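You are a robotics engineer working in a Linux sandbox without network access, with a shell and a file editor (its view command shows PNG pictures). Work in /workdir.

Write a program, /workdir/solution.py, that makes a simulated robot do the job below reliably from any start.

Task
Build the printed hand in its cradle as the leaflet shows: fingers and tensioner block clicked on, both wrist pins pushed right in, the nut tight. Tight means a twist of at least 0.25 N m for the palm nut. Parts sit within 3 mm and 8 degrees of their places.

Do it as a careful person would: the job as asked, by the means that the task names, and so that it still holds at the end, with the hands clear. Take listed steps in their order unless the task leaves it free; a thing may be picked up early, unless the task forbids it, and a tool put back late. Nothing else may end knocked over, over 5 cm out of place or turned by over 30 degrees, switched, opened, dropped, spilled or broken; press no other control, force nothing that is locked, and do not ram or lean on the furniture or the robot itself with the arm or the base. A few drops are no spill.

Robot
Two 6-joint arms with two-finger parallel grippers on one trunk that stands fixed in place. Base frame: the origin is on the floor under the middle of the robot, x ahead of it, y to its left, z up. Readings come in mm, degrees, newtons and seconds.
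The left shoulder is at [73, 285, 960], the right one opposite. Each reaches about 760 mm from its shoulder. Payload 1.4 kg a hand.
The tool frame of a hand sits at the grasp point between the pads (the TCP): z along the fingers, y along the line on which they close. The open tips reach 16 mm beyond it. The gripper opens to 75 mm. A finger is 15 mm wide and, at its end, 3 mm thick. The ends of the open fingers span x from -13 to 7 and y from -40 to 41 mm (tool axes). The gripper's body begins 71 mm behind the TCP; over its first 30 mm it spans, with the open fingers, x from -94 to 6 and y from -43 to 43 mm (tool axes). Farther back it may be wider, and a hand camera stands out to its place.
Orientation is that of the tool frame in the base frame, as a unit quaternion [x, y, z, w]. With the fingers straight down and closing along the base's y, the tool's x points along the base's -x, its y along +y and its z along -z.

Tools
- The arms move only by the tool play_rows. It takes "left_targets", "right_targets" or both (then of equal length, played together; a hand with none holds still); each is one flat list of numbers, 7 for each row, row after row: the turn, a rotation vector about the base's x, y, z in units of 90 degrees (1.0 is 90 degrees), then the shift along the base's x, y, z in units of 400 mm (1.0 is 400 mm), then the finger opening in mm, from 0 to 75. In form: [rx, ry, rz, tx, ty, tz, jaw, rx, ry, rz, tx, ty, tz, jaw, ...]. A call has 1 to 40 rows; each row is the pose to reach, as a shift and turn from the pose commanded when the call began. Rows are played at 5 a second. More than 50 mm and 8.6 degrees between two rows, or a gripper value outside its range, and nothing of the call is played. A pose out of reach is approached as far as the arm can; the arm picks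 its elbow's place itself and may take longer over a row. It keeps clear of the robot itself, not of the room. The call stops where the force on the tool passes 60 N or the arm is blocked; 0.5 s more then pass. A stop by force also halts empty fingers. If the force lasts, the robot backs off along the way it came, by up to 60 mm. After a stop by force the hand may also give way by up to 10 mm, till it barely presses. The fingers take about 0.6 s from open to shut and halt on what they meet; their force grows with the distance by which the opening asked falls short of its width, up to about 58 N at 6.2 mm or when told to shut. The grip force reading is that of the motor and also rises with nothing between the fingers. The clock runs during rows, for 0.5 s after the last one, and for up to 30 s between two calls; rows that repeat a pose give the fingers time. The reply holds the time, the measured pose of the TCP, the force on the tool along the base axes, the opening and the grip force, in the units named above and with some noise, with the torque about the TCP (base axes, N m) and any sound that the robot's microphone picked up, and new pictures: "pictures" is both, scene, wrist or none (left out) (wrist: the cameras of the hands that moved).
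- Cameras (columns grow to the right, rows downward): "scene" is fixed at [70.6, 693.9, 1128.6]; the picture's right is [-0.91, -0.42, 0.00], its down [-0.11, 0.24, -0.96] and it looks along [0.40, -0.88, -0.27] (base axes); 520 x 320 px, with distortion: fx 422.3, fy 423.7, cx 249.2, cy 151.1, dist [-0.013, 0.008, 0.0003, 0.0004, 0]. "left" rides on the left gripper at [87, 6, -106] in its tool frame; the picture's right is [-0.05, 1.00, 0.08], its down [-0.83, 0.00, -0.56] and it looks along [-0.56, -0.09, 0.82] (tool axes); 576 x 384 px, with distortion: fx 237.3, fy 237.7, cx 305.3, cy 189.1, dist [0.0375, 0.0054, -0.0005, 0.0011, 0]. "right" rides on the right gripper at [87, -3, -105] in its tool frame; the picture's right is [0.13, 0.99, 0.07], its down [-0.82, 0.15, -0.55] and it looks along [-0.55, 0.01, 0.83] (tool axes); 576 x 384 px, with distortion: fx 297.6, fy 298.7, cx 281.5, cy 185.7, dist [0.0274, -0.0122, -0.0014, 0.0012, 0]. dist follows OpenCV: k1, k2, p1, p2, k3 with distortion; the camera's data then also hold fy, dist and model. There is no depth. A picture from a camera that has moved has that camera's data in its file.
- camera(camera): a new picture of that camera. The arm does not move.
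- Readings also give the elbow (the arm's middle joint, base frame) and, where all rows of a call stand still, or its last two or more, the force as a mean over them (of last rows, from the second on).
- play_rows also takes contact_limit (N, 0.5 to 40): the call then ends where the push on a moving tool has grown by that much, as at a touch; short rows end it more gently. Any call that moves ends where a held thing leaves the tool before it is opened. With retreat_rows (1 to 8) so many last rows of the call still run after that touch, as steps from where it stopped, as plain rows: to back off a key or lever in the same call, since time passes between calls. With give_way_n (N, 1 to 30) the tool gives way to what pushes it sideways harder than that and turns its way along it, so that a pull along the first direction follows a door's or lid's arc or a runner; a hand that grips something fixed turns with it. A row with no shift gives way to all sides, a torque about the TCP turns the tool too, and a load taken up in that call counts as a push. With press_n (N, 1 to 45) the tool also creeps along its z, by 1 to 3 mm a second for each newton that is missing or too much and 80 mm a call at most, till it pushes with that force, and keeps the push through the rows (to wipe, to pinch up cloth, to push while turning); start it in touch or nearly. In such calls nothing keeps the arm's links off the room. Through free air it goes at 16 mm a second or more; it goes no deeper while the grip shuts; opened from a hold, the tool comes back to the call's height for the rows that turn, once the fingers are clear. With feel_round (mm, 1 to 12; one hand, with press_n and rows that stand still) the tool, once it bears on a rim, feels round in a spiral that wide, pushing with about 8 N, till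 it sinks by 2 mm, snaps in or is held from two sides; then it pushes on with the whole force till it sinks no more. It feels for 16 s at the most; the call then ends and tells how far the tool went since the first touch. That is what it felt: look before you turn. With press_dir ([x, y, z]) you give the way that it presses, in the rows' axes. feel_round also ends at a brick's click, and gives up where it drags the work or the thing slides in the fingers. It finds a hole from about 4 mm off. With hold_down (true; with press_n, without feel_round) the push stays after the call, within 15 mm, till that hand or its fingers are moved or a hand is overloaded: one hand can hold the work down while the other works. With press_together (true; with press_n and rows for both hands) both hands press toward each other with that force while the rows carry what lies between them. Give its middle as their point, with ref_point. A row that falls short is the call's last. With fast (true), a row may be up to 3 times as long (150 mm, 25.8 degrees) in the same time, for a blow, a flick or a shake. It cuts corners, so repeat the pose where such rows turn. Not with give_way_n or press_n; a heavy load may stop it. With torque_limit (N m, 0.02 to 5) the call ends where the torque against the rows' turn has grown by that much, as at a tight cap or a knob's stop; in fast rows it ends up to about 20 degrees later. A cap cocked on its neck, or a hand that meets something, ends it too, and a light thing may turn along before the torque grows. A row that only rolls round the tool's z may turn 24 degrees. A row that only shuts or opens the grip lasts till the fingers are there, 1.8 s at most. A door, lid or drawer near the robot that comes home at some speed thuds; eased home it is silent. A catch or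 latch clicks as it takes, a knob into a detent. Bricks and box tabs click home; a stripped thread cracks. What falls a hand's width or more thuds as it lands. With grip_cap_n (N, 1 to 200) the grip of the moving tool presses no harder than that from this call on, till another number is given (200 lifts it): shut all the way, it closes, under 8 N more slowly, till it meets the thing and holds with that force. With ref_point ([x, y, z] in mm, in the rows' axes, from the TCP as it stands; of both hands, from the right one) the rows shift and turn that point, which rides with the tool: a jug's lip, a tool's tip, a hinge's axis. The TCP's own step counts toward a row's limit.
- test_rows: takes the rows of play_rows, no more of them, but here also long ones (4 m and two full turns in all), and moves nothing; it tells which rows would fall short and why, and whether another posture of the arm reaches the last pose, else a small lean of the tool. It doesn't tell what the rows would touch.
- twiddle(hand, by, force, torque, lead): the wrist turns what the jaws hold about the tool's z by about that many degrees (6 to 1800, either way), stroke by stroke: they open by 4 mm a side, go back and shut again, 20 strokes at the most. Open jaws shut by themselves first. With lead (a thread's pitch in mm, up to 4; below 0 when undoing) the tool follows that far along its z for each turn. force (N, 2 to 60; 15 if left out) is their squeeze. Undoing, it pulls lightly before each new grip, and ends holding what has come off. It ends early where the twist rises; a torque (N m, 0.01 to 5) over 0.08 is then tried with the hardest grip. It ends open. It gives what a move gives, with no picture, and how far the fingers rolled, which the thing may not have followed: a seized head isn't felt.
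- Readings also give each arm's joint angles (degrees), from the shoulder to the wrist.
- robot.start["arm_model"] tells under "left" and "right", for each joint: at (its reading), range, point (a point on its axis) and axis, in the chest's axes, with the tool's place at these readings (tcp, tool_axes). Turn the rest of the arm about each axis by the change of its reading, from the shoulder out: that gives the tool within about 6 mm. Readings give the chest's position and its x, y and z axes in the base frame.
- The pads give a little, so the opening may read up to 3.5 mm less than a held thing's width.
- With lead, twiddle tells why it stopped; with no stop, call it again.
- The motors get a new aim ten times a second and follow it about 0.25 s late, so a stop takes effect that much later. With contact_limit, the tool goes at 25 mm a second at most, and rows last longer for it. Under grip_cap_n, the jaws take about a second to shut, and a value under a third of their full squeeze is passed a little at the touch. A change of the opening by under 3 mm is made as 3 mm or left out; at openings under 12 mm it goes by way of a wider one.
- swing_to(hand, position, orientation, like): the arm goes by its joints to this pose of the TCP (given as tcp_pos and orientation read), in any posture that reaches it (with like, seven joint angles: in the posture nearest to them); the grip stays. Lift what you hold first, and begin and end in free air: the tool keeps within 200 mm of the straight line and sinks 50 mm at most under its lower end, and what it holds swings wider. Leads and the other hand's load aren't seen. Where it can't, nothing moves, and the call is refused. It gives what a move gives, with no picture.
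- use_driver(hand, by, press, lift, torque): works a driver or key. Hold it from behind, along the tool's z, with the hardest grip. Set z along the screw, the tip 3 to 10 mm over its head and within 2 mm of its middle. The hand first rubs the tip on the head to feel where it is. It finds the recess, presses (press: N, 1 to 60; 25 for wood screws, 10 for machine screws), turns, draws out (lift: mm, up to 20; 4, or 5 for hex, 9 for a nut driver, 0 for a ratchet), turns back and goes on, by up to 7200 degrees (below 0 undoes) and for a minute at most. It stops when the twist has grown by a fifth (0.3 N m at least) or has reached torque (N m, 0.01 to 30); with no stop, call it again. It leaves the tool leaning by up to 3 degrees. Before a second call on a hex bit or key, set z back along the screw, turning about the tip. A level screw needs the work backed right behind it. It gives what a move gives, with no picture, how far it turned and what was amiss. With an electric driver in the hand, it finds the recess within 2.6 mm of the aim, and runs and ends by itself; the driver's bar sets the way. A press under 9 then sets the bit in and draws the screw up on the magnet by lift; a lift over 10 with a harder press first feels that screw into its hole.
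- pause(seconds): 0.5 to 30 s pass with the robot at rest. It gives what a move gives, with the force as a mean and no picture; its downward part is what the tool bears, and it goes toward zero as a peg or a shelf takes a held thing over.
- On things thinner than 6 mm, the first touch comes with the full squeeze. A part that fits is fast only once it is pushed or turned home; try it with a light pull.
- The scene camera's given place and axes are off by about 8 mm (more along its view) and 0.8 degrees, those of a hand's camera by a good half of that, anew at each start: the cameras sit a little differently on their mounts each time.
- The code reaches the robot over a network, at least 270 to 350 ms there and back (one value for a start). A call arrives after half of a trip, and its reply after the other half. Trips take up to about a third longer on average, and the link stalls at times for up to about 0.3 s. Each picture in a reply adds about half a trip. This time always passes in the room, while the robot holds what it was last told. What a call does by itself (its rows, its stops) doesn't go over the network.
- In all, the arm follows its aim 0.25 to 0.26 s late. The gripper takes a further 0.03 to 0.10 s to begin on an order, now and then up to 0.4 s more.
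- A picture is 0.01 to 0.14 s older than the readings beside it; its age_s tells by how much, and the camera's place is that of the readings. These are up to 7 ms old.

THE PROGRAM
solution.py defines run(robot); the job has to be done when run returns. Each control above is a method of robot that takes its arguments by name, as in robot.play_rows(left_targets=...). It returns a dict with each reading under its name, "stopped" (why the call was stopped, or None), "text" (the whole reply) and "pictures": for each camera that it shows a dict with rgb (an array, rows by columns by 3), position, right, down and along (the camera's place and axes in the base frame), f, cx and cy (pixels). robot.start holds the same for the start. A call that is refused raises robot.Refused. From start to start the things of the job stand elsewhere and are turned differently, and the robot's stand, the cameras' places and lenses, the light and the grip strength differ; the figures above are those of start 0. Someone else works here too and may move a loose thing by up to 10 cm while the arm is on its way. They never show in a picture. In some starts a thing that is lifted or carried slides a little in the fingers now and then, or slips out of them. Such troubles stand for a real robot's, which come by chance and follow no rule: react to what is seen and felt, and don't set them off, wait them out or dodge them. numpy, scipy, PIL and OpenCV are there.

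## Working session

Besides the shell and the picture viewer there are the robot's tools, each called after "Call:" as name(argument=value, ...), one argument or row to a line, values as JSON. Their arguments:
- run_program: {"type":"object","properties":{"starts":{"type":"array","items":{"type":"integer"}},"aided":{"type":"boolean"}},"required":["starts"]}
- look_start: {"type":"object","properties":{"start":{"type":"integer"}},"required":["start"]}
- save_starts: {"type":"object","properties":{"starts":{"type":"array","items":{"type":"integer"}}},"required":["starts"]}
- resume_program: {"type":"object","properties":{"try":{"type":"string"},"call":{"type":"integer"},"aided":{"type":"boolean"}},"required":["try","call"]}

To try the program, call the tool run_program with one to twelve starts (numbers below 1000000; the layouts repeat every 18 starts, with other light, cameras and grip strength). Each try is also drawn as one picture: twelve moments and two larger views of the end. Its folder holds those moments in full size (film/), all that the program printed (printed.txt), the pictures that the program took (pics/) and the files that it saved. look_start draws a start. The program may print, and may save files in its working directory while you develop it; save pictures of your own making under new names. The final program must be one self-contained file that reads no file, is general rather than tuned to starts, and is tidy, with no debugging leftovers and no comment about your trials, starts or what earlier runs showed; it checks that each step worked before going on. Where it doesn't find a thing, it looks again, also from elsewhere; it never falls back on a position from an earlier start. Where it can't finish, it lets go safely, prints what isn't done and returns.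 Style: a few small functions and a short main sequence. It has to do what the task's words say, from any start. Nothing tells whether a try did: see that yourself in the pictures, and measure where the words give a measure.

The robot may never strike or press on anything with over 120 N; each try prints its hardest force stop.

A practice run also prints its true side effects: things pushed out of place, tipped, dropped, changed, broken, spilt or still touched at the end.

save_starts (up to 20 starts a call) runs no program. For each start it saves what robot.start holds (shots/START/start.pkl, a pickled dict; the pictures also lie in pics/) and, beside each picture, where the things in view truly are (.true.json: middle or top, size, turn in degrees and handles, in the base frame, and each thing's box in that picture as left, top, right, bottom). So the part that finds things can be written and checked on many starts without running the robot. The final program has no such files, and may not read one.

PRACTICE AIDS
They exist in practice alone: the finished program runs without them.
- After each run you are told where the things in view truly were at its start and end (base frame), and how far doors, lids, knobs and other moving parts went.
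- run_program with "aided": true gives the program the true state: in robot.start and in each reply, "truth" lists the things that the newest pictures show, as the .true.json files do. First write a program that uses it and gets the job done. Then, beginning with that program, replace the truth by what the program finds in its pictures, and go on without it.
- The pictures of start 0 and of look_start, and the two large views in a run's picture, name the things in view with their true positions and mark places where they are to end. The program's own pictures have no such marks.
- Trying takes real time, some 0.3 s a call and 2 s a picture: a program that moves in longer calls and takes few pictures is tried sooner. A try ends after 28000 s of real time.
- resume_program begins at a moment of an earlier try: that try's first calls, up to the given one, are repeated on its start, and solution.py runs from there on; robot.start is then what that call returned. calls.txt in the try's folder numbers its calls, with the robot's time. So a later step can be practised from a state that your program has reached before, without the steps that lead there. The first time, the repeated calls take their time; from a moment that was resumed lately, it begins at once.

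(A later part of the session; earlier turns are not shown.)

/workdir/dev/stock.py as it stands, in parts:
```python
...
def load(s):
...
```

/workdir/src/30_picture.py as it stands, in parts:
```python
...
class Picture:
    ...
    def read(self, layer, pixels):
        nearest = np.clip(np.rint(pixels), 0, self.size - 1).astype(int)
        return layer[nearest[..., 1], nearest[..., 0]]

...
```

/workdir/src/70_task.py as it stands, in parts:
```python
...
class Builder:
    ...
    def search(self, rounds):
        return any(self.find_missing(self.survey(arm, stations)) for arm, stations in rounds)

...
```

Call:
run_program(
  starts=[27,28,31,33,34,35,19,20,21,24,29,30],
  aided=true,
)

```text
start 27: the program ran to its end; ended at 1125 s after 793 calls; force stops 0; side effects: none; picture: runs/020_start27/film.png
truly, at the start (base frame, mm): printed palm middle [366.0, -105.0, 765.0], turned 5.0 degrees; tendon bar middle [563.0, -69.0, 755.0], turned 132.0 degrees; palm cover middle [456.0, -137.0, 753.0], turned -80.0 degrees; forearm cuff middle [667.0, 8.0, 772.0], turned 1.0 degrees; wrist pin middle [396.0, -693.0, 756.0], turned 30.0 degrees; wrist pin middle [598.0, -440.0, 756.0], turned -96.0 degrees; thumb link middle [642.0, -145.0, 756.0], turned -34.0 degrees; thumb tip middle [424.0, -535.0, 756.0], turned 96.0 degrees; finger link middle [548.0, 78.0, 756.0], turned -24.0 degrees; finger tip middle [301.0, -529.0, 756.0], turned 94.0 degrees; finger link middle [500.0, -602.0, 756.0], turned -173.0 degrees; finger tip middle [373.0, -460.0, 756.0], turned -11.0 degrees; finger link middle [510.0, -147.0, 756.0], turned 15.0 degrees; finger tip middle [410.0, 10.0, 756.0], turned -51.0 degrees; finger link middle [487.0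, -746.0, 756.0], turned 175.0 degrees; finger tip middle [526.0, -506.0, 756.0], turned 79.0 degrees
truly, at the end (base frame, mm): printed palm middle [493.0, -324.0, 784.0], turned -91.0 degrees; forearm cuff middle [409.0, -333.0, 791.0], turned -91.0 degrees; wrist pin middle [448.0, -373.0, 778.0], turned -142.0 degrees; thumb link middle [642.0, -145.0, 756.0], turned -34.0 degrees; thumb tip middle [424.0, -535.0, 756.0], turned 96.0 degrees; finger link middle [548.0, 78.0, 756.0], turned -24.0 degrees; finger tip middle [301.0, -529.0, 756.0], turned 94.0 degrees; finger link middle [500.0, -602.0, 756.0], turned -173.0 degrees; finger tip middle [373.0, -460.0, 756.0], turned -11.0 degrees; finger tip middle [410.0, 10.0, 756.0], turned -51.0 degrees; finger link middle [487.0, -746.0, 756.0], turned 175.0 degrees; finger tip middle [526.0, -506.0, 756.0], turned 79.0 degrees; palm nut middle [558.0, -573.0, 754.0], turned 163.0 degrees

start 28: the program ran to its end; ended at 718 s after 435 calls; force stops 0; side effects: none; picture: runs/020_start28/film.png
truly, at the start (base frame, mm): printed palm middle [605.0, -47.0, 762.0], turned -68.0 degrees; tendon bar middle [449.0, -140.0, 750.0], turned 168.0 degrees; palm cover middle [477.0, -20.0, 748.0], turned -9.0 degrees; forearm cuff middle [294.0, -138.0, 770.0], turned -167.0 degrees; wrist pin middle [500.0, 141.0, 751.0], turned -151.0 degrees; wrist pin middle [499.0, -465.0, 751.0], turned -78.0 degrees; thumb link middle [604.0, -208.0, 752.0], turned -29.0 degrees; thumb tip middle [370.0, -629.0, 752.0], turned -7.0 degrees; finger link middle [491.0, -591.0, 752.0], turned 25.0 degrees; finger tip middle [381.0, -460.0, 752.0], turned 132.0 degrees; finger link middle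 [328.0, -531.0, 752.0], turned -73.0 degrees; finger tip middle [433.0, -693.0, 752.0], turned 72.0 degrees; finger link middle [305.0, -673.0, 752.0], turned 62.0 degrees; finger tip middle [336.0, -23.0, 752.0], turned 113.0 degrees; finger link middle [256.0, -367.0, 752.0], turned -160.0 degrees; finger tip middle [266.0, 20.0, 752.0], turned -61.0 degrees
truly, at the end (base frame, mm): printed palm middle [464.0, -298.0, 784.0], turned -84.0 degrees; tendon bar middle [449.0, -140.0, 750.0], turned 168.0 degrees; palm cover middle [477.0, -20.0, 748.0], turned -9.0 degrees; forearm cuff middle [369.0, -320.0, 792.0], turned -84.0 degrees; wrist pin middle [420.0, -356.0, 777.0], turned -23.0 degrees; thumb link middle [604.0, -208.0, 752.0], turned -29.0 degrees; thumb tip middle [370.0, -629.0, 752.0], turned -7.0 degrees; finger link middle [491.0, -591.0, 752.0], turned 25.0 degrees; finger tip middle [381.0, -460.0, 752.0], turned 132.0 degrees; finger link middle [328.0, -531.0, 752.0], turned -73.0 degrees; finger tip middle [433.0, -693.0, 752.0], turned 72.0 degrees; finger link middle [305.0, -673.0, 752.0], turned 62.0 degrees; finger tip middle [336.0, -23.0, 752.0], turned 113.0 degrees; finger link middle [256.0, -367.0, 752.0], turned -160.0 degrees; finger tip middle [266.0, 20.0, 752.0], turned -61.0 degrees; palm nut middle [342.0, -437.0, 749.0], turned -33.0 degrees

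start 31: the program ran to its end; ended at 694 s after 463 calls; force stops 0; side effects: none; picture: runs/020_start31/film.png
truly, at the start (base frame, mm): printed palm middle [351.0, -94.0, 760.0], turned -90.0 degrees; tendon bar middle [355.0, -458.0, 749.0], turned -38.0 degrees; palm cover middle [548.0, -84.0, 747.0], turned 4.0 degrees; forearm cuff middle [532.0, 47.0, 768.0], turned -88.0 degrees; wrist pin middle [243.0, -324.0, 750.0], turned -164.0 degrees; wrist pin middle [245.0, -251.0, 750.0], turned 129.0 degrees; thumb link middle [516.0, -695.0, 751.0], turned 87.0 degrees; thumb tip middle [482.0, -123.0, 751.0], turned -75.0 degrees; finger link middle [394.0, -653.0, 751.0], turned 128.0 degrees; finger tip middle [306.0, 124.0, 751.0], turned -153.0 degrees; finger link middle [504.0, -596.0, 751.0], turned -89.0 degrees; finger tip middle [414.0, 15.0, 751.0], turned 52.0 degrees; finger link middle [251.0, -4.0, 751.0], turned -31.0 degrees; finger tip middle [474.0, -476.0, 751.0], turned 149.0 degrees; finger link middle [312.0, -504.0, 751.0], turned -96.0 degrees; finger tip middle [574.0, -188.0, 751.0], turned 0.0 degrees
truly, at the end (base frame, mm): printed palm middle [443.0, -320.0, 780.0], turned -89.0 degrees; tendon bar middle [355.0, -458.0, 749.0], turned -38.0 degrees; palm cover middle [548.0, -84.0, 747.0], turned 4.0 degrees; forearm cuff middle [354.0, -332.0, 788.0], turned -89.0 degrees; wrist pin middle [383.0, -408.0, 762.0], turned -79.0 degrees; thumb link middle [516.0, -695.0, 751.0], turned 87.0 degrees; thumb tip middle [482.0, -123.0, 751.0], turned -75.0 degrees; finger link middle [394.0, -653.0, 751.0], turned 128.0 degrees; finger link middle [504.0, -596.0, 751.0], turned -89.0 degrees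; finger tip middle [414.0, 15.0, 751.0], turned 52.0 degrees; finger tip middle [474.0, -476.0, 751.0], turned 149.0 degrees; finger link middle [312.0, -504.0, 751.0], turned -96.0 degrees; finger tip middle [574.0, -188.0, 751.0], turned 0.0 degrees; palm nut middle [566.0, -605.0, 748.0], turned 56.0 degrees; tensioner block middle [346.0, -332.0, 811.0], turned 91.0 degrees; switch board middle [482.0, 725.0, 751.0], turned -93.0 degrees

start 33: the program ran to its end; ended at 1181 s after 789 calls; force stops 1, the hardest at 60 N; side effects: none; picture: runs/020_start33/film.png
truly, at the start (base frame, mm): printed palm middle [298.0, -15.0, 754.0], turned -97.0 degrees; tendon bar middle [178.0, -252.0, 742.0], turned -121.0 degrees; palm cover middle [434.0, -4.0, 740.0], turned -112.0 degrees; forearm cuff middle [649.0, -1.0, 762.0], turned -116.0 degrees; wrist pin middle [311.0, 106.0, 743.0], turned -163.0 degrees; wrist pin middle [366.0, -520.0, 743.0], turned 146.0 degrees; thumb link middle [411.0, -544.0, 744.0], turned 82.0 degrees; thumb tip middle [345.0, -412.0, 744.0], turned -3.0 degrees; finger link middle [277.0, -518.0, 744.0], turned 46.0 degrees; finger tip middle [440.0, -461.0, 744.0], turned -38.0 degrees; finger link middle [346.0, -605.0, 744.0], turned 38.0 degrees; finger tip middle [251.0, -570.0, 744.0], turned -110.0 degrees; finger link middle [361.0, 176.0, 744.0], turned 123.0 degrees; finger tip middle [183.0, -187.0, 744.0], turned -128.0 degrees; finger link middle [201.0, -482.0, 744.0], turned 80.0 degrees; finger tip middle [530.0, -236.0, 744.0], turned -14.0 degrees
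truly, at the end (base frame, mm): printed palm middle [385.0, -283.0, 775.0], turned -91.0 degrees; tendon bar middle [178.0, -252.0, 742.0], turned -121.0 degrees; palm cover middle [434.0, -4.0, 740.0], turned -112.0 degrees; forearm cuff middle [289.0, -293.0, 783.0], turned -91.0 degrees; wrist pin middle [336.0, -254.0, 769.0], turned 155.0 degrees; thumb link middle [411.0, -544.0, 744.0], turned 82.0 degrees; thumb tip middle [345.0, -412.0, 744.0], turned -3.0 degrees; finger link middle [277.0, -518.0, 744.0], turned 46.0 degrees; finger tip middle [440.0, -461.0, 744.0], turned -38.0 degrees; finger link middle [346.0, -605.0, 744.0], turned 38.0 degrees; finger tip middle [251.0, -570.0, 744.0], turned -110.0 degrees; finger link middle [361.0, 176.0, 744.0], turned 123.0 degrees; finger tip middle [183.0, -187.0, 744.0], turned -128.0 degrees; finger link middle [201.0, -482.0, 744.0], turned 80.0 degrees; finger tip middle [530.0, -236.0, 744.0], turned -14.0 degrees; palm nut middle [183.0, -613.0, 741.0], turned -28.0 degrees

start 34: the program ran to its end; ended at 768 s after 465 calls; force stops 0; side effects: none; picture: runs/020_start34/film.png
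truly, at the start (base frame, mm): printed palm middle [345.0, -77.0, 751.0], turned 28.0 degrees; tendon bar middle [472.0, -455.0, 739.0], turned -171.0 degrees; palm cover middle [478.0, -139.0, 737.0], turned 143.0 degrees; forearm cuff middle [697.0, 34.0, 759.0], turned -148.0 degrees; wrist pin middle [557.0, -169.0, 740.0], turned -98.0 degrees; wrist pin middle [545.0, -483.0, 740.0], turned -88.0 degrees; thumb link middle [438.0, 125.0, 741.0], turned 163.0 degrees; thumb tip middle [287.0, -215.0, 741.0], turned 68.0 degrees; finger link middle [404.0, -547.0, 741.0], turned 86.0 degrees; finger tip middle [296.0, -772.0, 741.0], turned -109.0 degrees; finger link middle [522.0, 13.0, 741.0], turned -79.0 degrees; finger tip middle [365.0, -460.0, 741.0], turned 108.0 degrees; finger link middle [592.0, -111.0, 741.0], turned 159.0 degrees; finger tip middle [463.0, -715.0, 741.0], turned 149.0 degrees; finger link middle [531.0, 156.0, 741.0], turned -61.0 degrees; finger tip middle [292.0, -609.0, 741.0], turned -34.0 degrees
truly, at the end (base frame, mm): printed palm middle [475.0, -333.0, 772.0], turned -94.0 degrees; tendon bar middle [472.0, -455.0, 739.0], turned -171.0 degrees; palm cover middle [478.0, -139.0, 737.0], turned 143.0 degrees; forearm cuff middle [377.0, -339.0, 780.0], turned -94.0 degrees; wrist pin middle [421.0, -385.0, 765.0], turned -42.0 degrees; thumb link middle [438.0, 125.0, 741.0], turned 163.0 degrees; thumb tip middle [287.0, -215.0, 741.0], turned 68.0 degrees; finger link middle [404.0, -547.0, 741.0], turned 86.0 degrees; finger tip middle [296.0, -772.0, 741.0], turned -109.0 degrees; finger link middle [522.0, 13.0, 741.0], turned -79.0 degrees; finger tip middle [365.0, -460.0, 741.0], turned 108.0 degrees; finger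 link middle [592.0, -111.0, 741.0], turned 159.0 degrees; finger tip middle [463.0, -715.0, 741.0], turned 149.0 degrees; finger link middle [531.0, 156.0, 741.0], turned -61.0 degrees; finger tip middle [292.0, -609.0, 741.0], turned -34.0 degrees; palm nut middle [499.0, -595.0, 738.0], turned -134.0 degrees

start 35: the program ran to its end; ended at 770 s after 495 calls; force stops 0; side effects: none; picture: runs/020_start35/film.png
truly, at the start (base frame, mm): printed palm middle [586.0, 65.0, 755.0], turned 40.0 degrees; tendon bar middle [246.0, -390.0, 743.0], turned 97.0 degrees; palm cover middle [421.0, -118.0, 740.0], turned 127.0 degrees; forearm cuff middle [280.0, -106.0, 763.0], turned -105.0 degrees; wrist pin middle [239.0, -265.0, 744.0], turned 76.0 degrees; wrist pin middle [483.0, -686.0, 744.0], turned -93.0 degrees; thumb link middle [373.0, -13.0, 745.0], turned 165.0 degrees; thumb tip middle [453.0, -497.0, 745.0], turned -82.0 degrees; finger link middle [634.0, -505.0, 745.0], turned -123.0 degrees; finger tip middle [599.0, -441.0, 745.0], turned -160.0 degrees; finger link middle [444.0, -23.0, 745.0], turned -86.0 degrees; finger tip middle [480.0, 58.0, 745.0], turned 57.0 degrees; finger link middle [390.0, -557.0, 745.0], turned 103.0 degrees; finger tip middle [403.0, -620.0, 745.0], turned -177.0 degrees; finger link middle [576.0, -657.0, 745.0], turned -10.0 degrees; finger tip middle [474.0, -582.0, 745.0], turned 58.0 degrees
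truly, at the end (base frame, mm): printed palm middle [451.0, -363.0, 776.0], turned -85.0 degrees; tendon bar middle [246.0, -390.0, 743.0], turned 97.0 degrees; palm cover middle [421.0, -118.0, 740.0], turned 127.0 degrees; forearm cuff middle [356.0, -384.0, 784.0], turned -84.0 degrees; wrist pin middle [416.0, -505.0, 744.0], turned 47.0 degrees; wrist pin middle [412.0, -274.0, 751.0], turned 6.0 degrees; thumb link middle [373.0, -13.0, 745.0], turned 167.0 degrees; thumb tip middle [453.0, -497.0, 745.0], turned -82.0 degrees; finger link middle [634.0, -505.0, 745.0], turned -123.0 degrees; finger tip middle [599.0, -441.0, 745.0], turned -160.0 degrees; finger link middle [444.0, -23.0, 745.0], turned -86.0 degrees; finger tip middle [480.0, 58.0, 745.0], turned 57.0 degrees; finger link middle [390.0, -557.0, 745.0], turned 103.0 degrees; finger tip middle [403.0, -620.0, 745.0], turned -177.0 degrees; finger link middle [576.0, -657.0, 745.0], turned -10.0 degrees; finger tip middle [474.0, -582.0, 745.0], turned 58.0 degrees

start 19: the program ran to its end; ended at 2919 s after 1376 calls; force stops 0; side effects: none; picture: runs/020_start19/film.png
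truly, at the start (base frame, mm): printed palm middle [526.0, 55.0, 759.0], turned 24.0 degrees; tendon bar middle [325.0, -771.0, 749.0], turned -58.0 degrees; palm cover middle [404.0, -52.0, 746.0], turned 110.0 degrees; forearm cuff middle [261.0, -108.0, 766.0], turned -160.0 degrees; wrist pin middle [574.0, -555.0, 750.0], turned -153.0 degrees; thumb link middle [294.0, -557.0, 750.0], turned 59.0 degrees; thumb tip middle [419.0, -398.0, 750.0], turned -61.0 degrees; finger link middle [490.0, -539.0, 750.0], turned -102.0 degrees; finger tip middle [334.0, -511.0, 750.0], turned 101.0 degrees; finger link middle [531.0, -105.0, 750.0], turned 21.0 degrees; finger tip middle [271.0, 54.0, 750.0], turned 104.0 degrees; finger link middle [571.0, -446.0, 750.0], turned 23.0 degrees; finger tip middle [223.0, -268.0, 750.0], turned 76.0 degrees; finger link middle [238.0, -629.0, 750.0], turned -89.0 degrees; finger tip middle [309.0, 128.0, 750.0], turned 14.0 degrees; palm nut middle [301.0, -618.0, 748.0], turned -65.0 degrees
truly, at the end (base frame, mm): printed palm middle [399.0, -275.0, 778.0], turned -84.0 degrees; tendon bar middle [325.0, -771.0, 749.0], turned -58.0 degrees; palm cover middle [404.0, -52.0, 746.0], turned 110.0 degrees; forearm cuff middle [316.0, -295.0, 785.0], turned -84.0 degrees; wrist pin middle [352.0, -257.0, 773.0], turned 31.0 degrees; wrist pin middle [360.0, -329.0, 772.0], turned 145.0 degrees; thumb link middle [294.0, -557.0, 750.0], turned 59.0 degrees; thumb tip middle [419.0, -398.0, 750.0], turned -61.0 degrees; finger link middle [490.0, -539.0, 750.0], turned -102.0 degrees; finger tip middle [334.0, -511.0, 750.0], turned 101.0 degrees; finger link middle [531.0, -105.0, 750.0], turned 21.0 degrees; finger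 tip middle [271.0, 54.0, 750.0], turned 104.0 degrees; finger link middle [571.0, -446.0, 750.0], turned 23.0 degrees; finger tip middle [223.0, -268.0, 750.0], turned 76.0 degrees; finger link middle [238.0, -629.0, 750.0], turned -89.0 degrees; finger tip middle [309.0, 128.0, 750.0], turned 14.0 degrees

start 20: the program ran to its end; ended at 511 s after 317 calls; force stops 0; side effects: none; picture: runs/020_start20/film.png
truly, at the start (base frame, mm): printed palm middle [276.0, -181.0, 764.0], turned 53.0 degrees; tendon bar middle [360.0, -467.0, 754.0], turned 103.0 degrees; palm cover middle [352.0, 9.0, 752.0], turned -101.0 degrees; forearm cuff middle [461.0, -93.0, 771.0], turned 14.0 degrees; wrist pin middle [439.0, -226.0, 755.0], turned -110.0 degrees; wrist pin middle [318.0, -537.0, 755.0], turned 60.0 degrees; thumb link middle [240.0, 29.0, 756.0], turned -161.0 degrees; thumb tip middle [197.0, -332.0, 756.0], turned -137.0 degrees; finger link middle [386.0, 136.0, 756.0], turned 36.0 degrees; finger tip middle [191.0, -545.0, 756.0], turned 128.0 degrees; finger link middle [248.0, -474.0, 756.0], turned -65.0 degrees; finger tip middle [370.0, -559.0, 756.0], turned 174.0 degrees; finger link middle [436.0, -482.0, 756.0], turned -3.0 degrees; finger tip middle [519.0, 59.0, 756.0], turned 50.0 degrees; finger link middle [412.0, -720.0, 756.0], turned 127.0 degrees; finger tip middle [257.0, -583.0, 756.0], turned 23.0 degrees
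truly, at the end (base frame, mm): printed palm middle [366.0, -342.0, 783.0], turned -94.0 degrees; tendon bar middle [360.0, -467.0, 754.0], turned 103.0 degrees; palm cover middle [352.0, 9.0, 752.0], turned -101.0 degrees; forearm cuff middle [281.0, -347.0, 790.0], turned -93.0 degrees; wrist pin middle [319.0, -388.0, 777.0], turned -43.0 degrees; thumb link middle [240.0, 29.0, 756.0], turned -161.0 degrees; finger link middle [386.0, 136.0, 756.0], turned 36.0 degrees; finger tip middle [191.0, -545.0, 756.0], turned 128.0 degrees; finger link middle [248.0, -474.0, 756.0], turned -65.0 degrees; finger tip middle [370.0, -559.0, 756.0], turned 174.0 degrees; finger link middle [436.0, -482.0, 756.0], turned -3.0 degrees; finger tip middle [519.0, 59.0, 756.0], turned 50.0 degrees; finger link middle [412.0, -720.0, 756.0], turned 127.0 degrees; finger tip middle [257.0, -583.0, 756.0], turned 23.0 degrees; palm nut middle [388.0, -93.0, 753.0], turned 116.0 degrees; switch board middle [484.0, 697.0, 757.0], turned -97.0 degrees

start 21: the program ran to its end; ended at 2317 s after 1031 calls; force stops 0; side effects: none; picture: runs/020_start21/film.png
truly, at the start (base frame, mm): printed palm middle [234.0, -111.0, 749.0], turned -73.0 degrees; tendon bar middle [183.0, -349.0, 739.0], turned 5.0 degrees; palm cover middle [486.0, -71.0, 737.0], turned 0.0 degrees; forearm cuff middle [633.0, 8.0, 756.0], turned -120.0 degrees; wrist pin middle [226.0, 6.0, 740.0], turned 144.0 degrees; wrist pin middle [253.0, -571.0, 740.0], turned 69.0 degrees; thumb link middle [311.0, -198.0, 741.0], turned -160.0 degrees; thumb tip middle [282.0, -850.0, 741.0], turned -128.0 degrees; finger link middle [477.0, -619.0, 741.0], turned -165.0 degrees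; finger tip middle [401.0, -579.0, 741.0], turned -160.0 degrees; finger link middle [442.0, -117.0, 741.0], turned -128.0 degrees; finger tip middle [140.0, -631.0, 741.0], turned -23.0 degrees; finger link middle [418.0, 48.0, 741.0], turned -34.0 degrees; finger tip middle [175.0, -756.0, 741.0], turned -79.0 degrees; finger link middle [292.0, 128.0, 741.0], turned -77.0 degrees; finger tip middle [535.0, -262.0, 741.0], turned 23.0 degrees
truly, at the end (base frame, mm): tendon bar middle [183.0, -349.0, 739.0], turned 5.0 degrees; palm cover middle [486.0, -71.0, 737.0], turned 0.0 degrees; wrist pin middle [253.0, -571.0, 740.0], turned 69.0 degrees; thumb link middle [311.0, -198.0, 741.0], turned -160.0 degrees; thumb tip middle [282.0, -850.0, 741.0], turned -128.0 degrees; finger link middle [477.0, -619.0, 741.0], turned -165.0 degrees; finger tip middle [401.0, -579.0, 741.0], turned -160.0 degrees; finger link middle [442.0, -117.0, 741.0], turned -128.0 degrees; finger tip middle [140.0, -631.0, 741.0], turned -23.0 degrees; finger link middle [418.0, 48.0, 741.0], turned -34.0 degrees; finger tip middle [175.0, -756.0, 741.0], turned -79.0 degrees; finger tip middle [535.0, -262.0, 741.0], turned 23.0 degrees; palm nut middle [282.0, -488.0, 738.0], turned 96.0 degrees; tensioner block middle [353.0, -805.0, 740.0], turned -155.0 degrees; switch board middle [489.0, 695.0, 742.0], turned -98.0 degrees

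start 24: the program ran to its end; ended at 828 s after 513 calls; force stops 0; side effects: none; picture: runs/020_start24/film.png
truly, at the start (base frame, mm): printed palm middle [398.0, -82.0, 766.0], turned 105.0 degrees; tendon bar middle [691.0, -341.0, 756.0], turned 20.0 degrees; palm cover middle [519.0, -45.0, 753.0], turned 7.0 degrees; forearm cuff middle [686.0, 97.0, 773.0], turned -155.0 degrees; wrist pin middle [409.0, -552.0, 757.0], turned -38.0 degrees; wrist pin middle [452.0, -574.0, 757.0], turned 21.0 degrees; thumb link middle [390.0, -367.0, 757.0], turned 36.0 degrees; thumb tip middle [639.0, -59.0, 757.0], turned -40.0 degrees; finger link middle [548.0, -345.0, 757.0], turned 75.0 degrees; finger tip middle [421.0, -643.0, 757.0], turned 96.0 degrees; finger link middle [649.0, -586.0, 757.0], turned -147.0 degrees; finger tip middle [430.0, 90.0, 757.0], turned -89.0 degrees; finger link middle [623.0, -493.0, 757.0], turned -12.0 degrees; finger tip middle [510.0, -449.0, 757.0], turned 175.0 degrees; finger link middle [366.0, 149.0, 757.0], turned -14.0 degrees; finger tip middle [631.0, -126.0, 757.0], turned 12.0 degrees
truly, at the end (base frame, mm): printed palm middle [526.0, -236.0, 785.0], turned -87.0 degrees; tendon bar middle [691.0, -341.0, 756.0], turned 20.0 degrees; palm cover middle [519.0, -45.0, 753.0], turned 7.0 degrees; forearm cuff middle [442.0, -250.0, 792.0], turned -87.0 degrees; finger tip middle [421.0, -643.0, 757.0], turned 96.0 degrees; finger link middle [649.0, -586.0, 757.0], turned -147.0 degrees; finger tip middle [430.0, 90.0, 757.0], turned -89.0 degrees; finger link middle [623.0, -493.0, 757.0], turned -12.0 degrees; finger tip middle [510.0, -449.0, 757.0], turned 175.0 degrees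; finger link middle [366.0, 149.0, 757.0], turned -14.0 degrees; palm nut middle [419.0, 208.0, 755.0], turned 131.0 degrees; tensioner block middle [435.0, -251.0, 814.0], turned -88.0 degrees

start 29: the program ran to its end; ended at 864 s after 490 calls; force stops 0; side effects: none; picture: runs/020_start29/film.png
truly, at the start (base frame, mm): printed palm middle [455.0, 415.0, 753.0], turned -83.0 degrees; tendon bar middle [308.0, -347.0, 743.0], turned 175.0 degrees; palm cover middle [646.0, 356.0, 740.0], turned 1.0 degrees; forearm cuff middle [615.0, 526.0, 761.0], turned -130.0 degrees; wrist pin middle [587.0, 41.0, 744.0], turned 164.0 degrees; wrist pin middle [460.0, -7.0, 744.0], turned -176.0 degrees; thumb link middle [452.0, -184.0, 744.0], turned 127.0 degrees; thumb tip middle [692.0, 251.0, 744.0], turned 155.0 degrees; finger link middle [462.0, 300.0, 744.0], turned 54.0 degrees; finger tip middle [549.0, -33.0, 744.0], turned -177.0 degrees; finger link middle [318.0, -200.0, 744.0], turned 51.0 degrees; finger tip middle [530.0, -150.0, 744.0], turned -62.0 degrees; finger link middle [460.0, -257.0, 744.0], turned 50.0 degrees; finger tip middle [380.0, 40.0, 744.0], turned 25.0 degrees; finger link middle [516.0, 560.0, 744.0], turned -19.0 degrees; finger tip middle [549.0, 384.0, 744.0], turned -22.0 degrees
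truly, at the end (base frame, mm): printed palm middle [527.0, 157.0, 773.0], turned -96.0 degrees; palm cover middle [646.0, 356.0, 740.0], turned 1.0 degrees; forearm cuff middle [439.0, 156.0, 781.0], turned -95.0 degrees; wrist pin middle [486.0, 191.0, 767.0], turned 11.0 degrees; wrist pin middle [524.0, -23.0, 749.0], turned -107.0 degrees; thumb link middle [452.0, -184.0, 744.0], turned 127.0 degrees; thumb tip middle [692.0, 251.0, 744.0], turned 155.0 degrees; finger link middle [462.0, 300.0, 744.0], turned 54.0 degrees; finger tip middle [550.0, -33.0, 744.0], turned -177.0 degrees; finger link middle [318.0, -200.0, 744.0], turned 51.0 degrees; finger tip middle [530.0, -150.0, 744.0], turned -62.0 degrees; finger tip middle [380.0, 40.0, 744.0], turned 25.0 degrees; finger link middle [516.0, 560.0, 744.0], turned -19.0 degrees; finger tip middle [549.0, 384.0, 744.0], turned -22.0 degrees; palm nut middle [354.0, -40.0, 742.0], turned -137.0 degrees; tensioner block middle [431.0, 157.0, 805.0], turned -95.0 degrees

start 30: the program ran to its end; ended at 1133 s after 727 calls; force stops 0; side effects: none; picture: runs/020_start30/film.png
truly, at the start (base frame, mm): printed palm middle [617.0, 276.0, 762.0], turned 114.0 degrees; tendon bar middle [269.0, 106.0, 750.0], turned -91.0 degrees; palm cover middle [659.0, 153.0, 748.0], turned 32.0 degrees; forearm cuff middle [473.0, 92.0, 769.0], turned 77.0 degrees; wrist pin middle [338.0, 149.0, 751.0], turned 139.0 degrees; wrist pin middle [485.0, 292.0, 751.0], turned -105.0 degrees; thumb link middle [337.0, -489.0, 752.0], turned 167.0 degrees; thumb tip middle [453.0, -242.0, 752.0], turned 168.0 degrees; finger link middle [428.0, -439.0, 752.0], turned 111.0 degrees; finger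 tip middle [279.0, -208.0, 752.0], turned -170.0 degrees; finger link middle [285.0, -7.0, 752.0], turned -5.0 degrees; finger tip middle [298.0, -285.0, 752.0], turned 139.0 degrees; finger link middle [535.0, -326.0, 752.0], turned 146.0 degrees; finger tip middle [404.0, -504.0, 752.0], turned 14.0 degrees; finger link middle [395.0, -406.0, 752.0], turned -64.0 degrees; finger tip middle [478.0, -413.0, 752.0], turned -143.0 degrees
truly, at the end (base frame, mm): printed palm middle [486.0, -101.0, 782.0], turned -85.0 degrees; tendon bar middle [269.0, 106.0, 750.0], turned -91.0 degrees; palm cover middle [659.0, 153.0, 748.0], turned 32.0 degrees; forearm cuff middle [396.0, -121.0, 789.0], turned -84.0 degrees; wrist pin middle [455.0, -17.0, 757.0], turned -16.0 degrees; thumb link middle [337.0, -489.0, 752.0], turned 167.0 degrees; thumb tip middle [453.0, -242.0, 752.0], turned 168.0 degrees; finger link middle [428.0, -439.0, 752.0], turned 111.0 degrees; finger tip middle [279.0, -208.0, 752.0], turned -170.0 degrees; finger link middle [285.0, -7.0, 752.0], turned -5.0 degrees; finger tip middle [298.0, -285.0, 752.0], turned 139.0 degrees; finger link middle [535.0, -326.0, 752.0], turned 146.0 degrees; finger tip middle [404.0, -504.0, 752.0], turned 14.0 degrees; finger link middle [395.0, -406.0, 752.0], turned -64.0 degrees; finger tip middle [478.0, -413.0, 752.0], turned -143.0 degrees; palm nut middle [595.0, 123.0, 749.0], turned 69.0 degrees
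```

```bash
cd /workdir; sort -k2 -n /tmp/watch.txt | tail -1; cat > dev/brief.py <<'E'
# one line per start: per part: relays, troubles, result
import sys,re,glob
for f in sorted(glob.glob(f'/workdir/runs/{sys.argv[1]}*/log.txt')):
    out=[];cur=None
    for l in open(f):
        if l.startswith('STOCK'): out.append(' '.join(re.findall(r'NO:[a-z ]+',l)))
        elif m:=re.match(r'#(\d+) t=\d+ PLAN (.*?) at',l):
            n=''.join(w[0] for w in m[2].split()) if ' ' in m[2] else m[2]
            out.append('+' if n==cur else f' | {m[1]} {n}'); cur=n
        elif m:=re.match(r'([a-z ]+): (.*)',l): out.append(f' <{m[2][-14:]}>')
        elif 'LOWER' in l: out.append('L')
        elif 'BRIDGE' in l: out.append('B')
        elif 'WIND' in l: out.append('w')
        elif 'confirm False' in l: out.append('?')
        elif 'FAST' in l: out.append('.' if 'True' in l else ' FAIL')
        elif 'Error' in l: out.append(' '+l.strip()[:60])
        elif 'left the tool' in l: out.append('D')
        elif 'blocked' in l: out.append('b')
        if m:=re.search('heard: (\w+)',l): out.append('s' if m[1]=='snap' else f'({m[1]})')
    print(f.split('/')[-2][9:]+':',''.join(out))
E
python3 dev/brief.py 020
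```

```text
20:38:33 3119 865 12.04 13 3412.23
19:  | 58 palm+L. | 117 cuffLLLL. | 189 fwpL <nd was held up> FAIL | 278 swp+L FAIL | 376 tb?+?+?+?+?+?+?+? <d not be taken>+?+?+?+?+?+?+?+? <d not be taken>+?+?+?+?+?+?+?+? <d not be taken>+?+?+?+?+?+?+?+? <d not be taken>+?+?+?+?+?+?+?+? <d not be taken>
20:  | 41 palmL. | 76 cuffL. | 111 fwpL <nd was held up> FAIL | 195 swpL <nd was held up> FAIL | 279 tbsL.
21:  | 41 palm?+?+?+?+?+?+?+? <d not be taken>+?+?+?+?+?+?+?+? <d not be taken>+?+?+?+?+?+?+?+? <d not be taken>+?+?+?+?+?+?+?+? <d not be taken>+?+?+?+?+?+?+?+? <d not be taken>
24:  | 57 palm+L. | 126 cuff+L. | 192 fwp+LL FAIL | 309 swp?+?++LLLL FAIL | 477 tbsL.
27:  | 57 palmL. | 97 cuff+LLLLL. | 209 fwpLLLLLL < did not go in>+LLLLLL < did not go in>+LLLLLL < did not go in>+LL FAIL | 635 swp+LL <nd was held up> FAIL | 759 tbLs.
28:  | 41 palm?++L. | 109 cuffLLLL. | 194 fwp+L FAIL | 285 swp+L <nd was held up> FAIL | 379 tbLLs.
29:  | 41 palmL. | 81 cuff+LL. | 154 fwp+L FAIL | 265 swp+L FAIL | 359 tb?+?+?+LLb FAIL
30:  | 40 palm++L. | 131 cuff+L. | 194 fwp+?+?+?++L <nd was held up> FAIL | 341 swp+LL <nd was held up> FAIL | 479 tbLLLLLL < did not go in>+LLLLLL < did not go in>+Ls.
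31:  | 41 palmL. | 67 cuffLLLL. | 151 fwp+LLLLLL <nd was held up> FAIL | 303 swp+L <nd was held up> FAIL | 406 tbLsL.
33:  | 41 palmL. | 72 cuff+LLLLLL < did not go in>+LLLLLL < did not go in> <nd was held up>+?+LLLLL. | 519 fwp?++L <nd was held up> FAIL | 647 swp+L <nd was held up> FAIL | 752 tbLs.
34:  | 58 palm?+L. | 115 cuff+LLLLLL. | 250 fwp+?+L FAIL | 348 swp+L FAIL | 431 tbLs.
35:  | 41 palm?++L. | 126 cuffLLLL. | 205 fwp+LL FAIL | 307 swp <nd was held up>++LL FAIL | 437 tbLLs./workdir/dev/brief.py:19: SyntaxWarning: invalid escape sequence '\w'
  if m:=re.search('heard: (\w+)',l): out.append('s' if m[1]=='snap' else f'({m[1]})')
```

```bash
cd /workdir && sed -i "s/re.search('heard/re.search(r'heard/" dev/brief.py; sed -n '/PLAN first/,/PLAN second/p' runs/020_start20/log.txt | cut -c1-150;  sed -n '/PLAN first/,/PLAN second/p' runs/020_start28/log.txt | tail -22 | cut -c1-150; grep camera runs/020_start20/calls.txt | awk '{printf $1" "}'
```

```text
#111 t=62 PLAN first wrist pin at [440 -223 755 -110 0] right cost 3 w 17 lean -12  
  #113 confirm True e=0.52 c=0.74 lat 0.9 ray 0.4 rot 1.7 | true [-0.9 -1.4 -0.3] -110 90
  #117 confirm True e=0.59 c=0.91 lat 1.0 ray 0.2 rot 0.5 | true [-0.2 -0.8 -0.3] -110 90
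  #124 hold w=16.3 e=0.55 c=0.91 lat 0.4 ray 2.0 rot 1.7 [0.5 0.5 0.2 -0.9 0.3 0.8] | true [-0.1 -1.1 -0.2] -161 90
  #127 hold w=16.3 e=0.60 c=0.77 lat 0.5 ray 0.9 rot 2.1 [-0.1 0.0 -0.4 -0.8 -0.1 0.8] | true [-0.0 -0.6 0.7] 150 90
  #132 hold w=16.3 e=0.59 c=0.87 lat 0.1 ray -1.1 rot 1.1 [-0.3 0.2 -0.7 -0.8 -0.1 0.8] | true [0.2 -0.4 0.5] -104 91
  #141 hold w=16.3 e=0.54 c=0.39 lat 0.6 ray -1.5 rot 0.6 [-0.2 -0.0 -0.8 -0.7 -0.0 0.8] | true [-0.2 -1.0 0.1] -104 92
  #141 LOWER first wrist pin [0.5 -1.6 -0.0 -0.3 0.4 -0.6] base [-0.2 -0.3 -0.0 0.7 -0.1 -0.2]
  #146 RESULT first wrist pin e=0.52 c=0.45 lat 1.5 ray 0.1 rot 2.8 [-0.0 -0.0 0.3 -1.9 -0.5 0.1] | true [0.6 -0.9 0.6] -100 95
first wrist pin: the hand was held up
      #176 grip (10,) w=25.0 9.9 
      #177 grip (20,) w=21.1 18.2 
      #178 grip (30,) w=20.8 30.9 
      #179 grip (40,) w=20.8 30.3 
      #180 grip (200,) w=20.5 51.3 
      #189 grip (10,) w=17.9 10.3 
      #190 grip (20,) w=16.6 19.0 
      #191 grip (30,) w=14.7 26.5 
      #192 grip (40,) w=10.6 36.0 
      #193 grip (200,) w=10.6 51.8 
  #195 FAST first wrist pin False real=540
NOT DONE first wrist pin
#195 t=65 PLAN second wrist pin at [319 -534 756 -120 0] right cost 3 w 17 lean -12  
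#214 t=68 PLAN first wrist pin at [411 78 752 120 0] right cost 2 w 19 lean -25  
  #220 confirm True e=0.67 c=0.77 lat 4.6 ray 0.8 rot 3.8 | true [1.1 1.2 -1.1] 120 90
  #225 confirm True e=0.56 c=0.85 lat 0.3 ray 1.1 rot 3.0 | true [0.8 1.3 -1.0] 120 90
  #232 hold w=18.4 e=0.58 c=0.78 lat 1.5 ray 0.1 rot 2.7 [-1.2 0.6 -0.4 -0.5 -0.4 -0.8] | true [0.1 0.9 -1.4] 36 90
  #235 hold w=18.4 e=0.56 c=0.75 lat 0.2 ray 3.2 rot 1.1 [-1.5 0.7 -0.8 -0.6 -0.6 -0.7] | true [0.6 2.4 -0.3] 56 89
  #237 hold w=18.4 e=0.58 c=0.76 lat 0.1 ray 1.8 rot 0.9 [-1.6 1.0 -0.9 -0.7 -0.6 -0.7] | true [1.4 2.0 -0.9] 54 89
  #246 hold w=18.4 e=0.54 c=0.35 lat 0.7 ray -1.7 rot 1.7 [-1.6 0.6 -0.9 -0.4 -0.6 -0.7] | true [0.4 1.1 -0.2] 23 89
  #246 LOWER first wrist pin [-0.6 0.2 0.0 -0.6 0.2 2.2] base [0.2 0.4 0.3 -0.1 -0.2 -0.2]
  #251 RESULT first wrist pin e=0.44 c=0.62 lat 1.4 ray 1.8 rot 1.4 [-0.0 -0.0 0.5 -1.3 -1.6 0.0] | true [-0.0 1.3 0.5] -12 96
      #264 grip (10,) w=24.1 12.8 
      #265 grip (20,) w=24.1 16.8 
      #266 grip (30,) w=23.9 28.8 
      #267 grip (40,) w=23.9 35.3 
      #268 grip (200,) w=23.8 57.8 
      #279 grip (10,) w=24.1 12.9 
      #280 grip (20,) w=24.1 17.3 
      #281 grip (30,) w=23.9 29.1 
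      #282 grip (40,) w=23.9 34.8 
      #283 grip (200,) w=23.6 57.6 
  #285 FAST first wrist pin False real=656
NOT DONE first wrist pin
#285 t=71 PLAN second wrist pin at [499 -469 751 102 1] right cost 10 w 19 lean 6  relay [469 -463 752 75 0]
5 7 9 11 13 15 17 19 21 25 27 29 31 33 35 37 39 41 44 48 55 58 61 71 76 79 82 86 89 92 106 111 113 117 124 127 132 141 146 149 164 185 197 201 207 209 214 222 227 230 245 263 282 286 294 296 304 311 316 
```

```bash
cd /workdir && cat dev/pics.py; python3 dev/pics.py 020_start20 132 141 146 149 164 185 -c 3
```

```text
# python3 dev/pics.py 008_start19 43 65 [-c cols] [-s scale] [--crop l t r b] : pictures of those calls (or the last picture before) -> v/a.png
import sys,pickle,zlib,argparse,cv2,numpy as np
a=argparse.ArgumentParser(); a.add_argument('items',nargs='+'); a.add_argument('-c',type=int,default=3); a.add_argument('-s',type=float,default=1); a.add_argument('--crop',type=int,nargs=4); a.add_argument('-o',default='v/a.png'); a=a.parse_args()
ims=[]; P={}
for it in a.items:
    if '_' in it:
        P={}; f=open(f'/workdir/runs/{it}/log.pkl','rb'); n=0
        while True:
            try: z=pickle.load(f)
            except EOFError: break
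            if len(z)>20000: P[n]=z
            n+=1
        continue
    lo,_,hi=it.partition('-')
    for n in ([k for k in P if int(lo)<=k<=int(hi)] if hi else [max(k for k in P if k<=int(lo))]):
        for cam,d in pickle.loads(zlib.decompress(P[n]))[2]['pictures'].items():
            im=np.array(d['rgb'],np.uint8)
            if a.crop: im=im[a.crop[1]:a.crop[3],a.crop[0]:a.crop[2]]
            im=cv2.resize(im,None,fx=a.s,fy=a.s,interpolation=cv2.INTER_CUBIC if a.s>1 else cv2.INTER_AREA)
            cv2.putText(im,f'{n}{cam[0]}',(2,12),0,.45,(255,0,0),1); ims.append(im)
h=max(i.shape[0] for i in ims); w=max(i.shape[1] for i in ims); c=min(a.c,len(ims))
S=np.zeros((h*((len(ims)+c-1)//c),w*c,3),np.uint8)
for i,im in enumerate(ims): S[i//c*h:i//c*h+im.shape[0],i%c*w:i%c*w+im.shape[1]]=im
cv2.imwrite(a.o,S[...,::-1]); print(len(ims),S.shape)
6 (768, 1728, 3)
```

View /workdir/v/a.png

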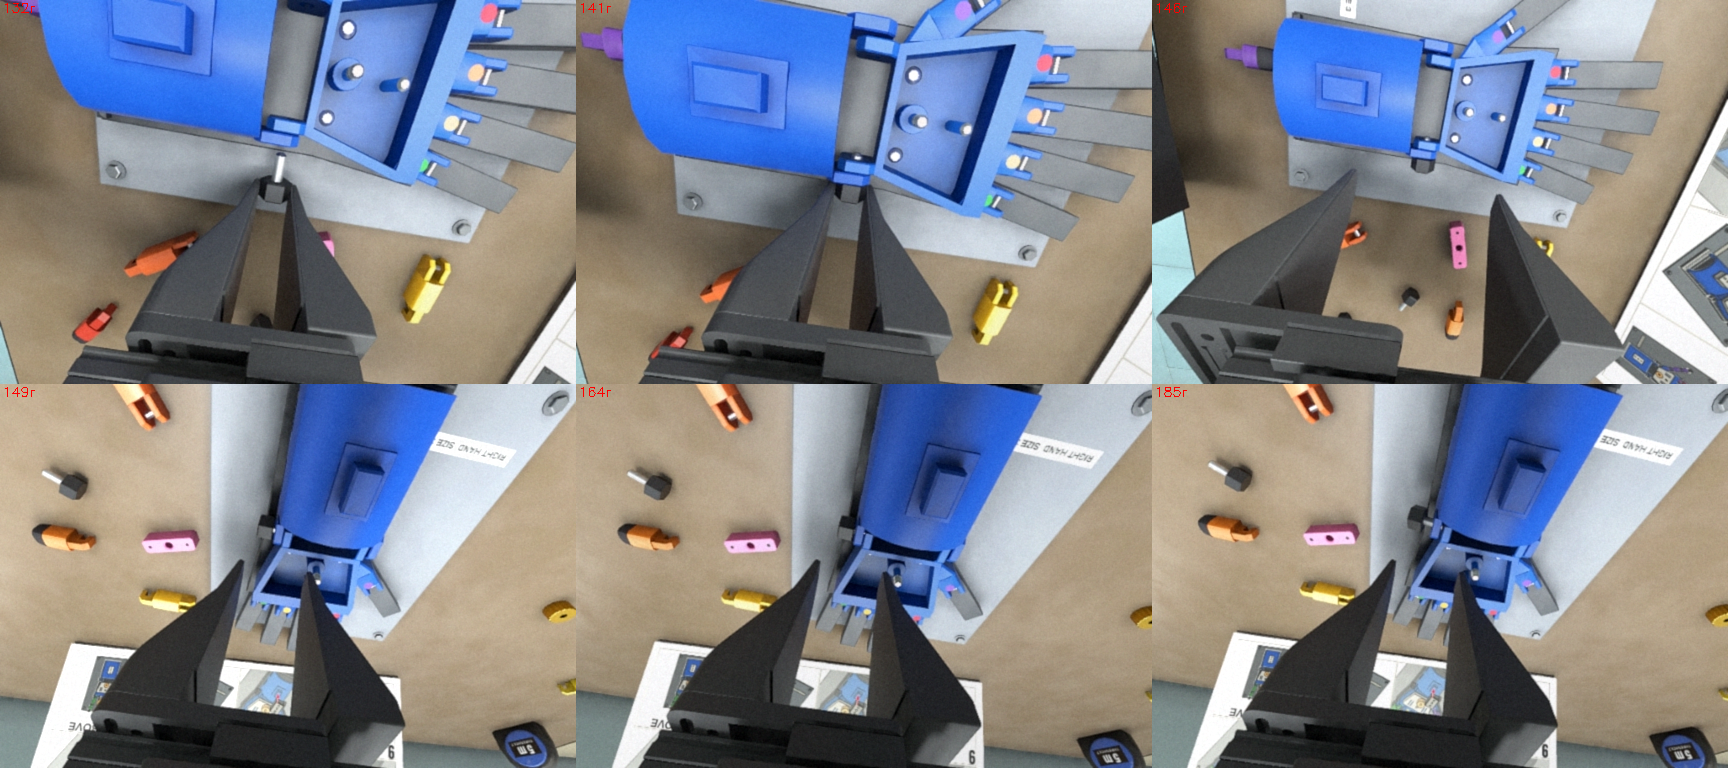

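```bash
cd /workdir && cat > dev/recs.py <<'E'
import pickle,zlib,re,sys,numpy as np
def recs(name,pics=None):
    f=open(f'/workdir/runs/{name}/log.pkl','rb'); n=-1
    while True:
        try: z=pickle.load(f)
        except EOFError: return
        n+=1
        if pics is None or pics==(len(z)>20000): yield (n,*pickle.loads(zlib.decompress(z)))
def text(name): return open(f'/workdir/runs/{name}/log.txt').read()
def scale_of(name): return float(re.search(r'scale (\S+)',text(name))[1])
E
python3 - <<'E'
exec(open('dev/recs.py').read())
first=True
for s in (20,24,27,28,33,34):
    name=f'020_start{s}'; t=text(name); k=scale_of(name)
    marks={int(m):'L' for m in re.findall(r'#(\d+) LOWER \w+ wrist',t)}|{int(m):'R' for m in re.findall(r'#(\d+) RESULT \w+ wrist',t)}
    sq={int(a):b for a,b in re.findall(r'#(\d+) grip \(200,\) w=(\S+)',t)}
    out=[];on=False;lastn=0
    for n,nm,kw,r in recs(name,True):
        T={x['name']:x for x in r['truth']}
        if marks.get(n)=='R': on=True
        if 'printed palm' in T: P=T['printed palm']
        if not on: continue
        out+=[f'SQ{float(v)/k:.1f}' for a,v in sq.items() if lastn<a<n]; lastn=n
        a=np.radians(P['yaw']+90); R=np.array([[np.cos(a),np.sin(a),0],[-np.sin(a),np.cos(a),0],[0,0,1]])
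        for x in r['truth']:
            if x['name']=='wrist pin':
                d=R@np.subtract(x['centre'],P['centre'])/k
                if abs(d[2]+6)<6 and abs(d[0]+51)<9:
                    if first: print(x); first=False
                    o='%s(%.0f %.1f %.0f t%d)'%(marks.get(n,''),*(d+(0,11.7,0)),x['tilt'])
                    if o not in out[-4:]: out.append(o)
    print(s,k,*out)
E
```

```text
{'name': 'wrist pin', 'centre': [321.0, -382.0, 778.0], 'size': [15.0, 17.0, 25.0], 'yaw': -100.0, 'tilt': 95, 'foot_top_z': [769.0, 787.0]}
20 0.875 R(-49 -36.6 -6 t95) (-49 -36.6 -6 t95) (-50 -36.7 -6 t95) SQ23.4 (-49 -44.4 -7 t103) SQ12.1 (-50 -39.0 -6 t97) (-51 60.5 -5 t91) L(-51 -42.5 -7 t98) L(-49 37.7 -5 t90) R(-49 -44.2 -7 t103) R(-51 38.3 -6 t95) (-49 -44.2 -7 t103) (-51 38.3 -6 t95) SQ23.4 (-50 -44.5 -7 t103) (-50 38.0 -6 t96) SQ23.4 (-51 40.2 -6 t96) (-51 40.2 -6 t95) (-50 -44.5 -7 t103)
24 0.885 R(-49 -37.5 -6 t95) (-49 -37.5 -6 t95) SQ23.2 (-49 -42.0 -7 t97) SQ23.2 (-48 -40.9 -7 t97) (-49 57.5 -9 t92) L(-49 -43.1 -7 t97) L(-52 53.1 -10 t90) (-49 -43.1 -7 t99) (-52 53.1 -10 t90) (-52 56.5 -8 t92) L(-49 -44.2 -7 t103) L(-51 51.9 -7 t90) (-49 -44.2 -7 t103) (-49 51.9 -8 t90) (-51 58.7 -9 t93) L(-50 -43.4 -7 t103) L(-49 53.9 -9 t89) (-50 -43.4 -7 t103) (-49 53.9 -10 t89) (-51 58.5 -9 t92) L(-51 -43.6 -7 t103) L(-49 38.9 -5 t91) R(-51 -45.3 -7 t103) R(-51 38.4 -6 t96) (-51 -45.3 -7 t103) (-51 38.4 -6 t96) SQ23.2 (-50 42.6 -7 t97) SQ12.0 (-50 43.8 -7 t103) (-50 44.9 -8 t103) (-49 44.8 -8 t103)
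27 0.876 R(-50 -36.9 -6 t93) (-50 -36.9 -6 t93) SQ23.6 (-50 -39.4 -6 t96) SQ23.6 (-49 -37.1 -6 t96) (-50 59.9 -5 t89) L(-50 -39.4 -6 t96) L(-51 53.1 -7 t90) (-50 -39.4 -6 t96) (-52 54.2 -8 t90) (-50 62.2 -2 t91) L(-50 -41.7 -7 t98) L(-50 38.2 -6 t89) R(-50 -41.7 -7 t98) R(-50 39.4 -6 t96) (-50 -41.7 -7 t98) (-50 39.4 -6 t96) SQ23.6 (-50 -42.8 -7 t103) (-50 38.2 -6 t96) SQ23.6 (-50 -44.0 -7 t103) (-50 -45.1 -7 t103) (-50 39.4 -6 t96)
28 0.994 R(-50 -38.7 -6 t96) (-50 -38.7 -6 t96) SQ23.9 SQ23.7 (-52 60.6 -6 t90) L(-51 -40.8 -6 t97) L(-50 38.2 -5 t91) R(-51 -40.8 -6 t96) R(-50 39.2 -6 t95) (-51 -40.8 -6 t96) (-50 39.2 -6 t95) SQ23.9 (-50 -40.7 -7 t96) (-51 39.3 -6 t95) SQ23.9 (-51 -41.6 -7 t97) (-52 39.4 -6 t95) (-52 -41.5 -7 t97) (-50 -41.7 -7 t97) (-51 40.3 -6 t96)
33 0.994 R(-50 -38.4 -6 t95) (-50 -38.4 -6 t95) SQ23.5 (-49 -37.5 -6 t95) SQ23.5 (-51 60.1 -6 t93) L(-50 38.0 -5 t94) L(-49 -40.5 -6 t96) R(-51 38.0 -6 t95) R(-50 -40.5 -6 t96) (-51 38.0 -6 t95) (-50 -40.5 -6 t96) SQ23.8 (-50 39.0 -6 t96) (-50 -41.5 -6 t97) SQ23.5 (-51 38.0 -6 t95) (-51 -43.5 -6 t103) (-51 39.0 -6 t96) (-51 -43.5 -7 t103) (-50 40.0 -6 t94) (-50 -44.5 -7 t103)
34 1.003 R(-49 -37.7 -5 t95) (-49 -37.7 -5 t95) SQ23.6 (-49 -37.8 -5 t95) SQ23.6 (-50 -37.9 -5 t95) (-51 59.9 -5 t90) L(-50 -40.8 -6 t99) L(-50 37.2 -4 t92) R(-50 -41.8 -6 t97) R(-50 41.2 -6 t96) (-50 -41.8 -6 t97) (-50 41.2 -6 t96) SQ23.6 (-49 -42.7 -6 t98) (-50 38.2 -5 t95) SQ23.6 (-48 -44.6 -6 t101) (-50 37.2 -5 t95) (-50 -43.8 -7 t103) (-51 38.1 -5 t96) (-51 39.1 -5 t96)
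```

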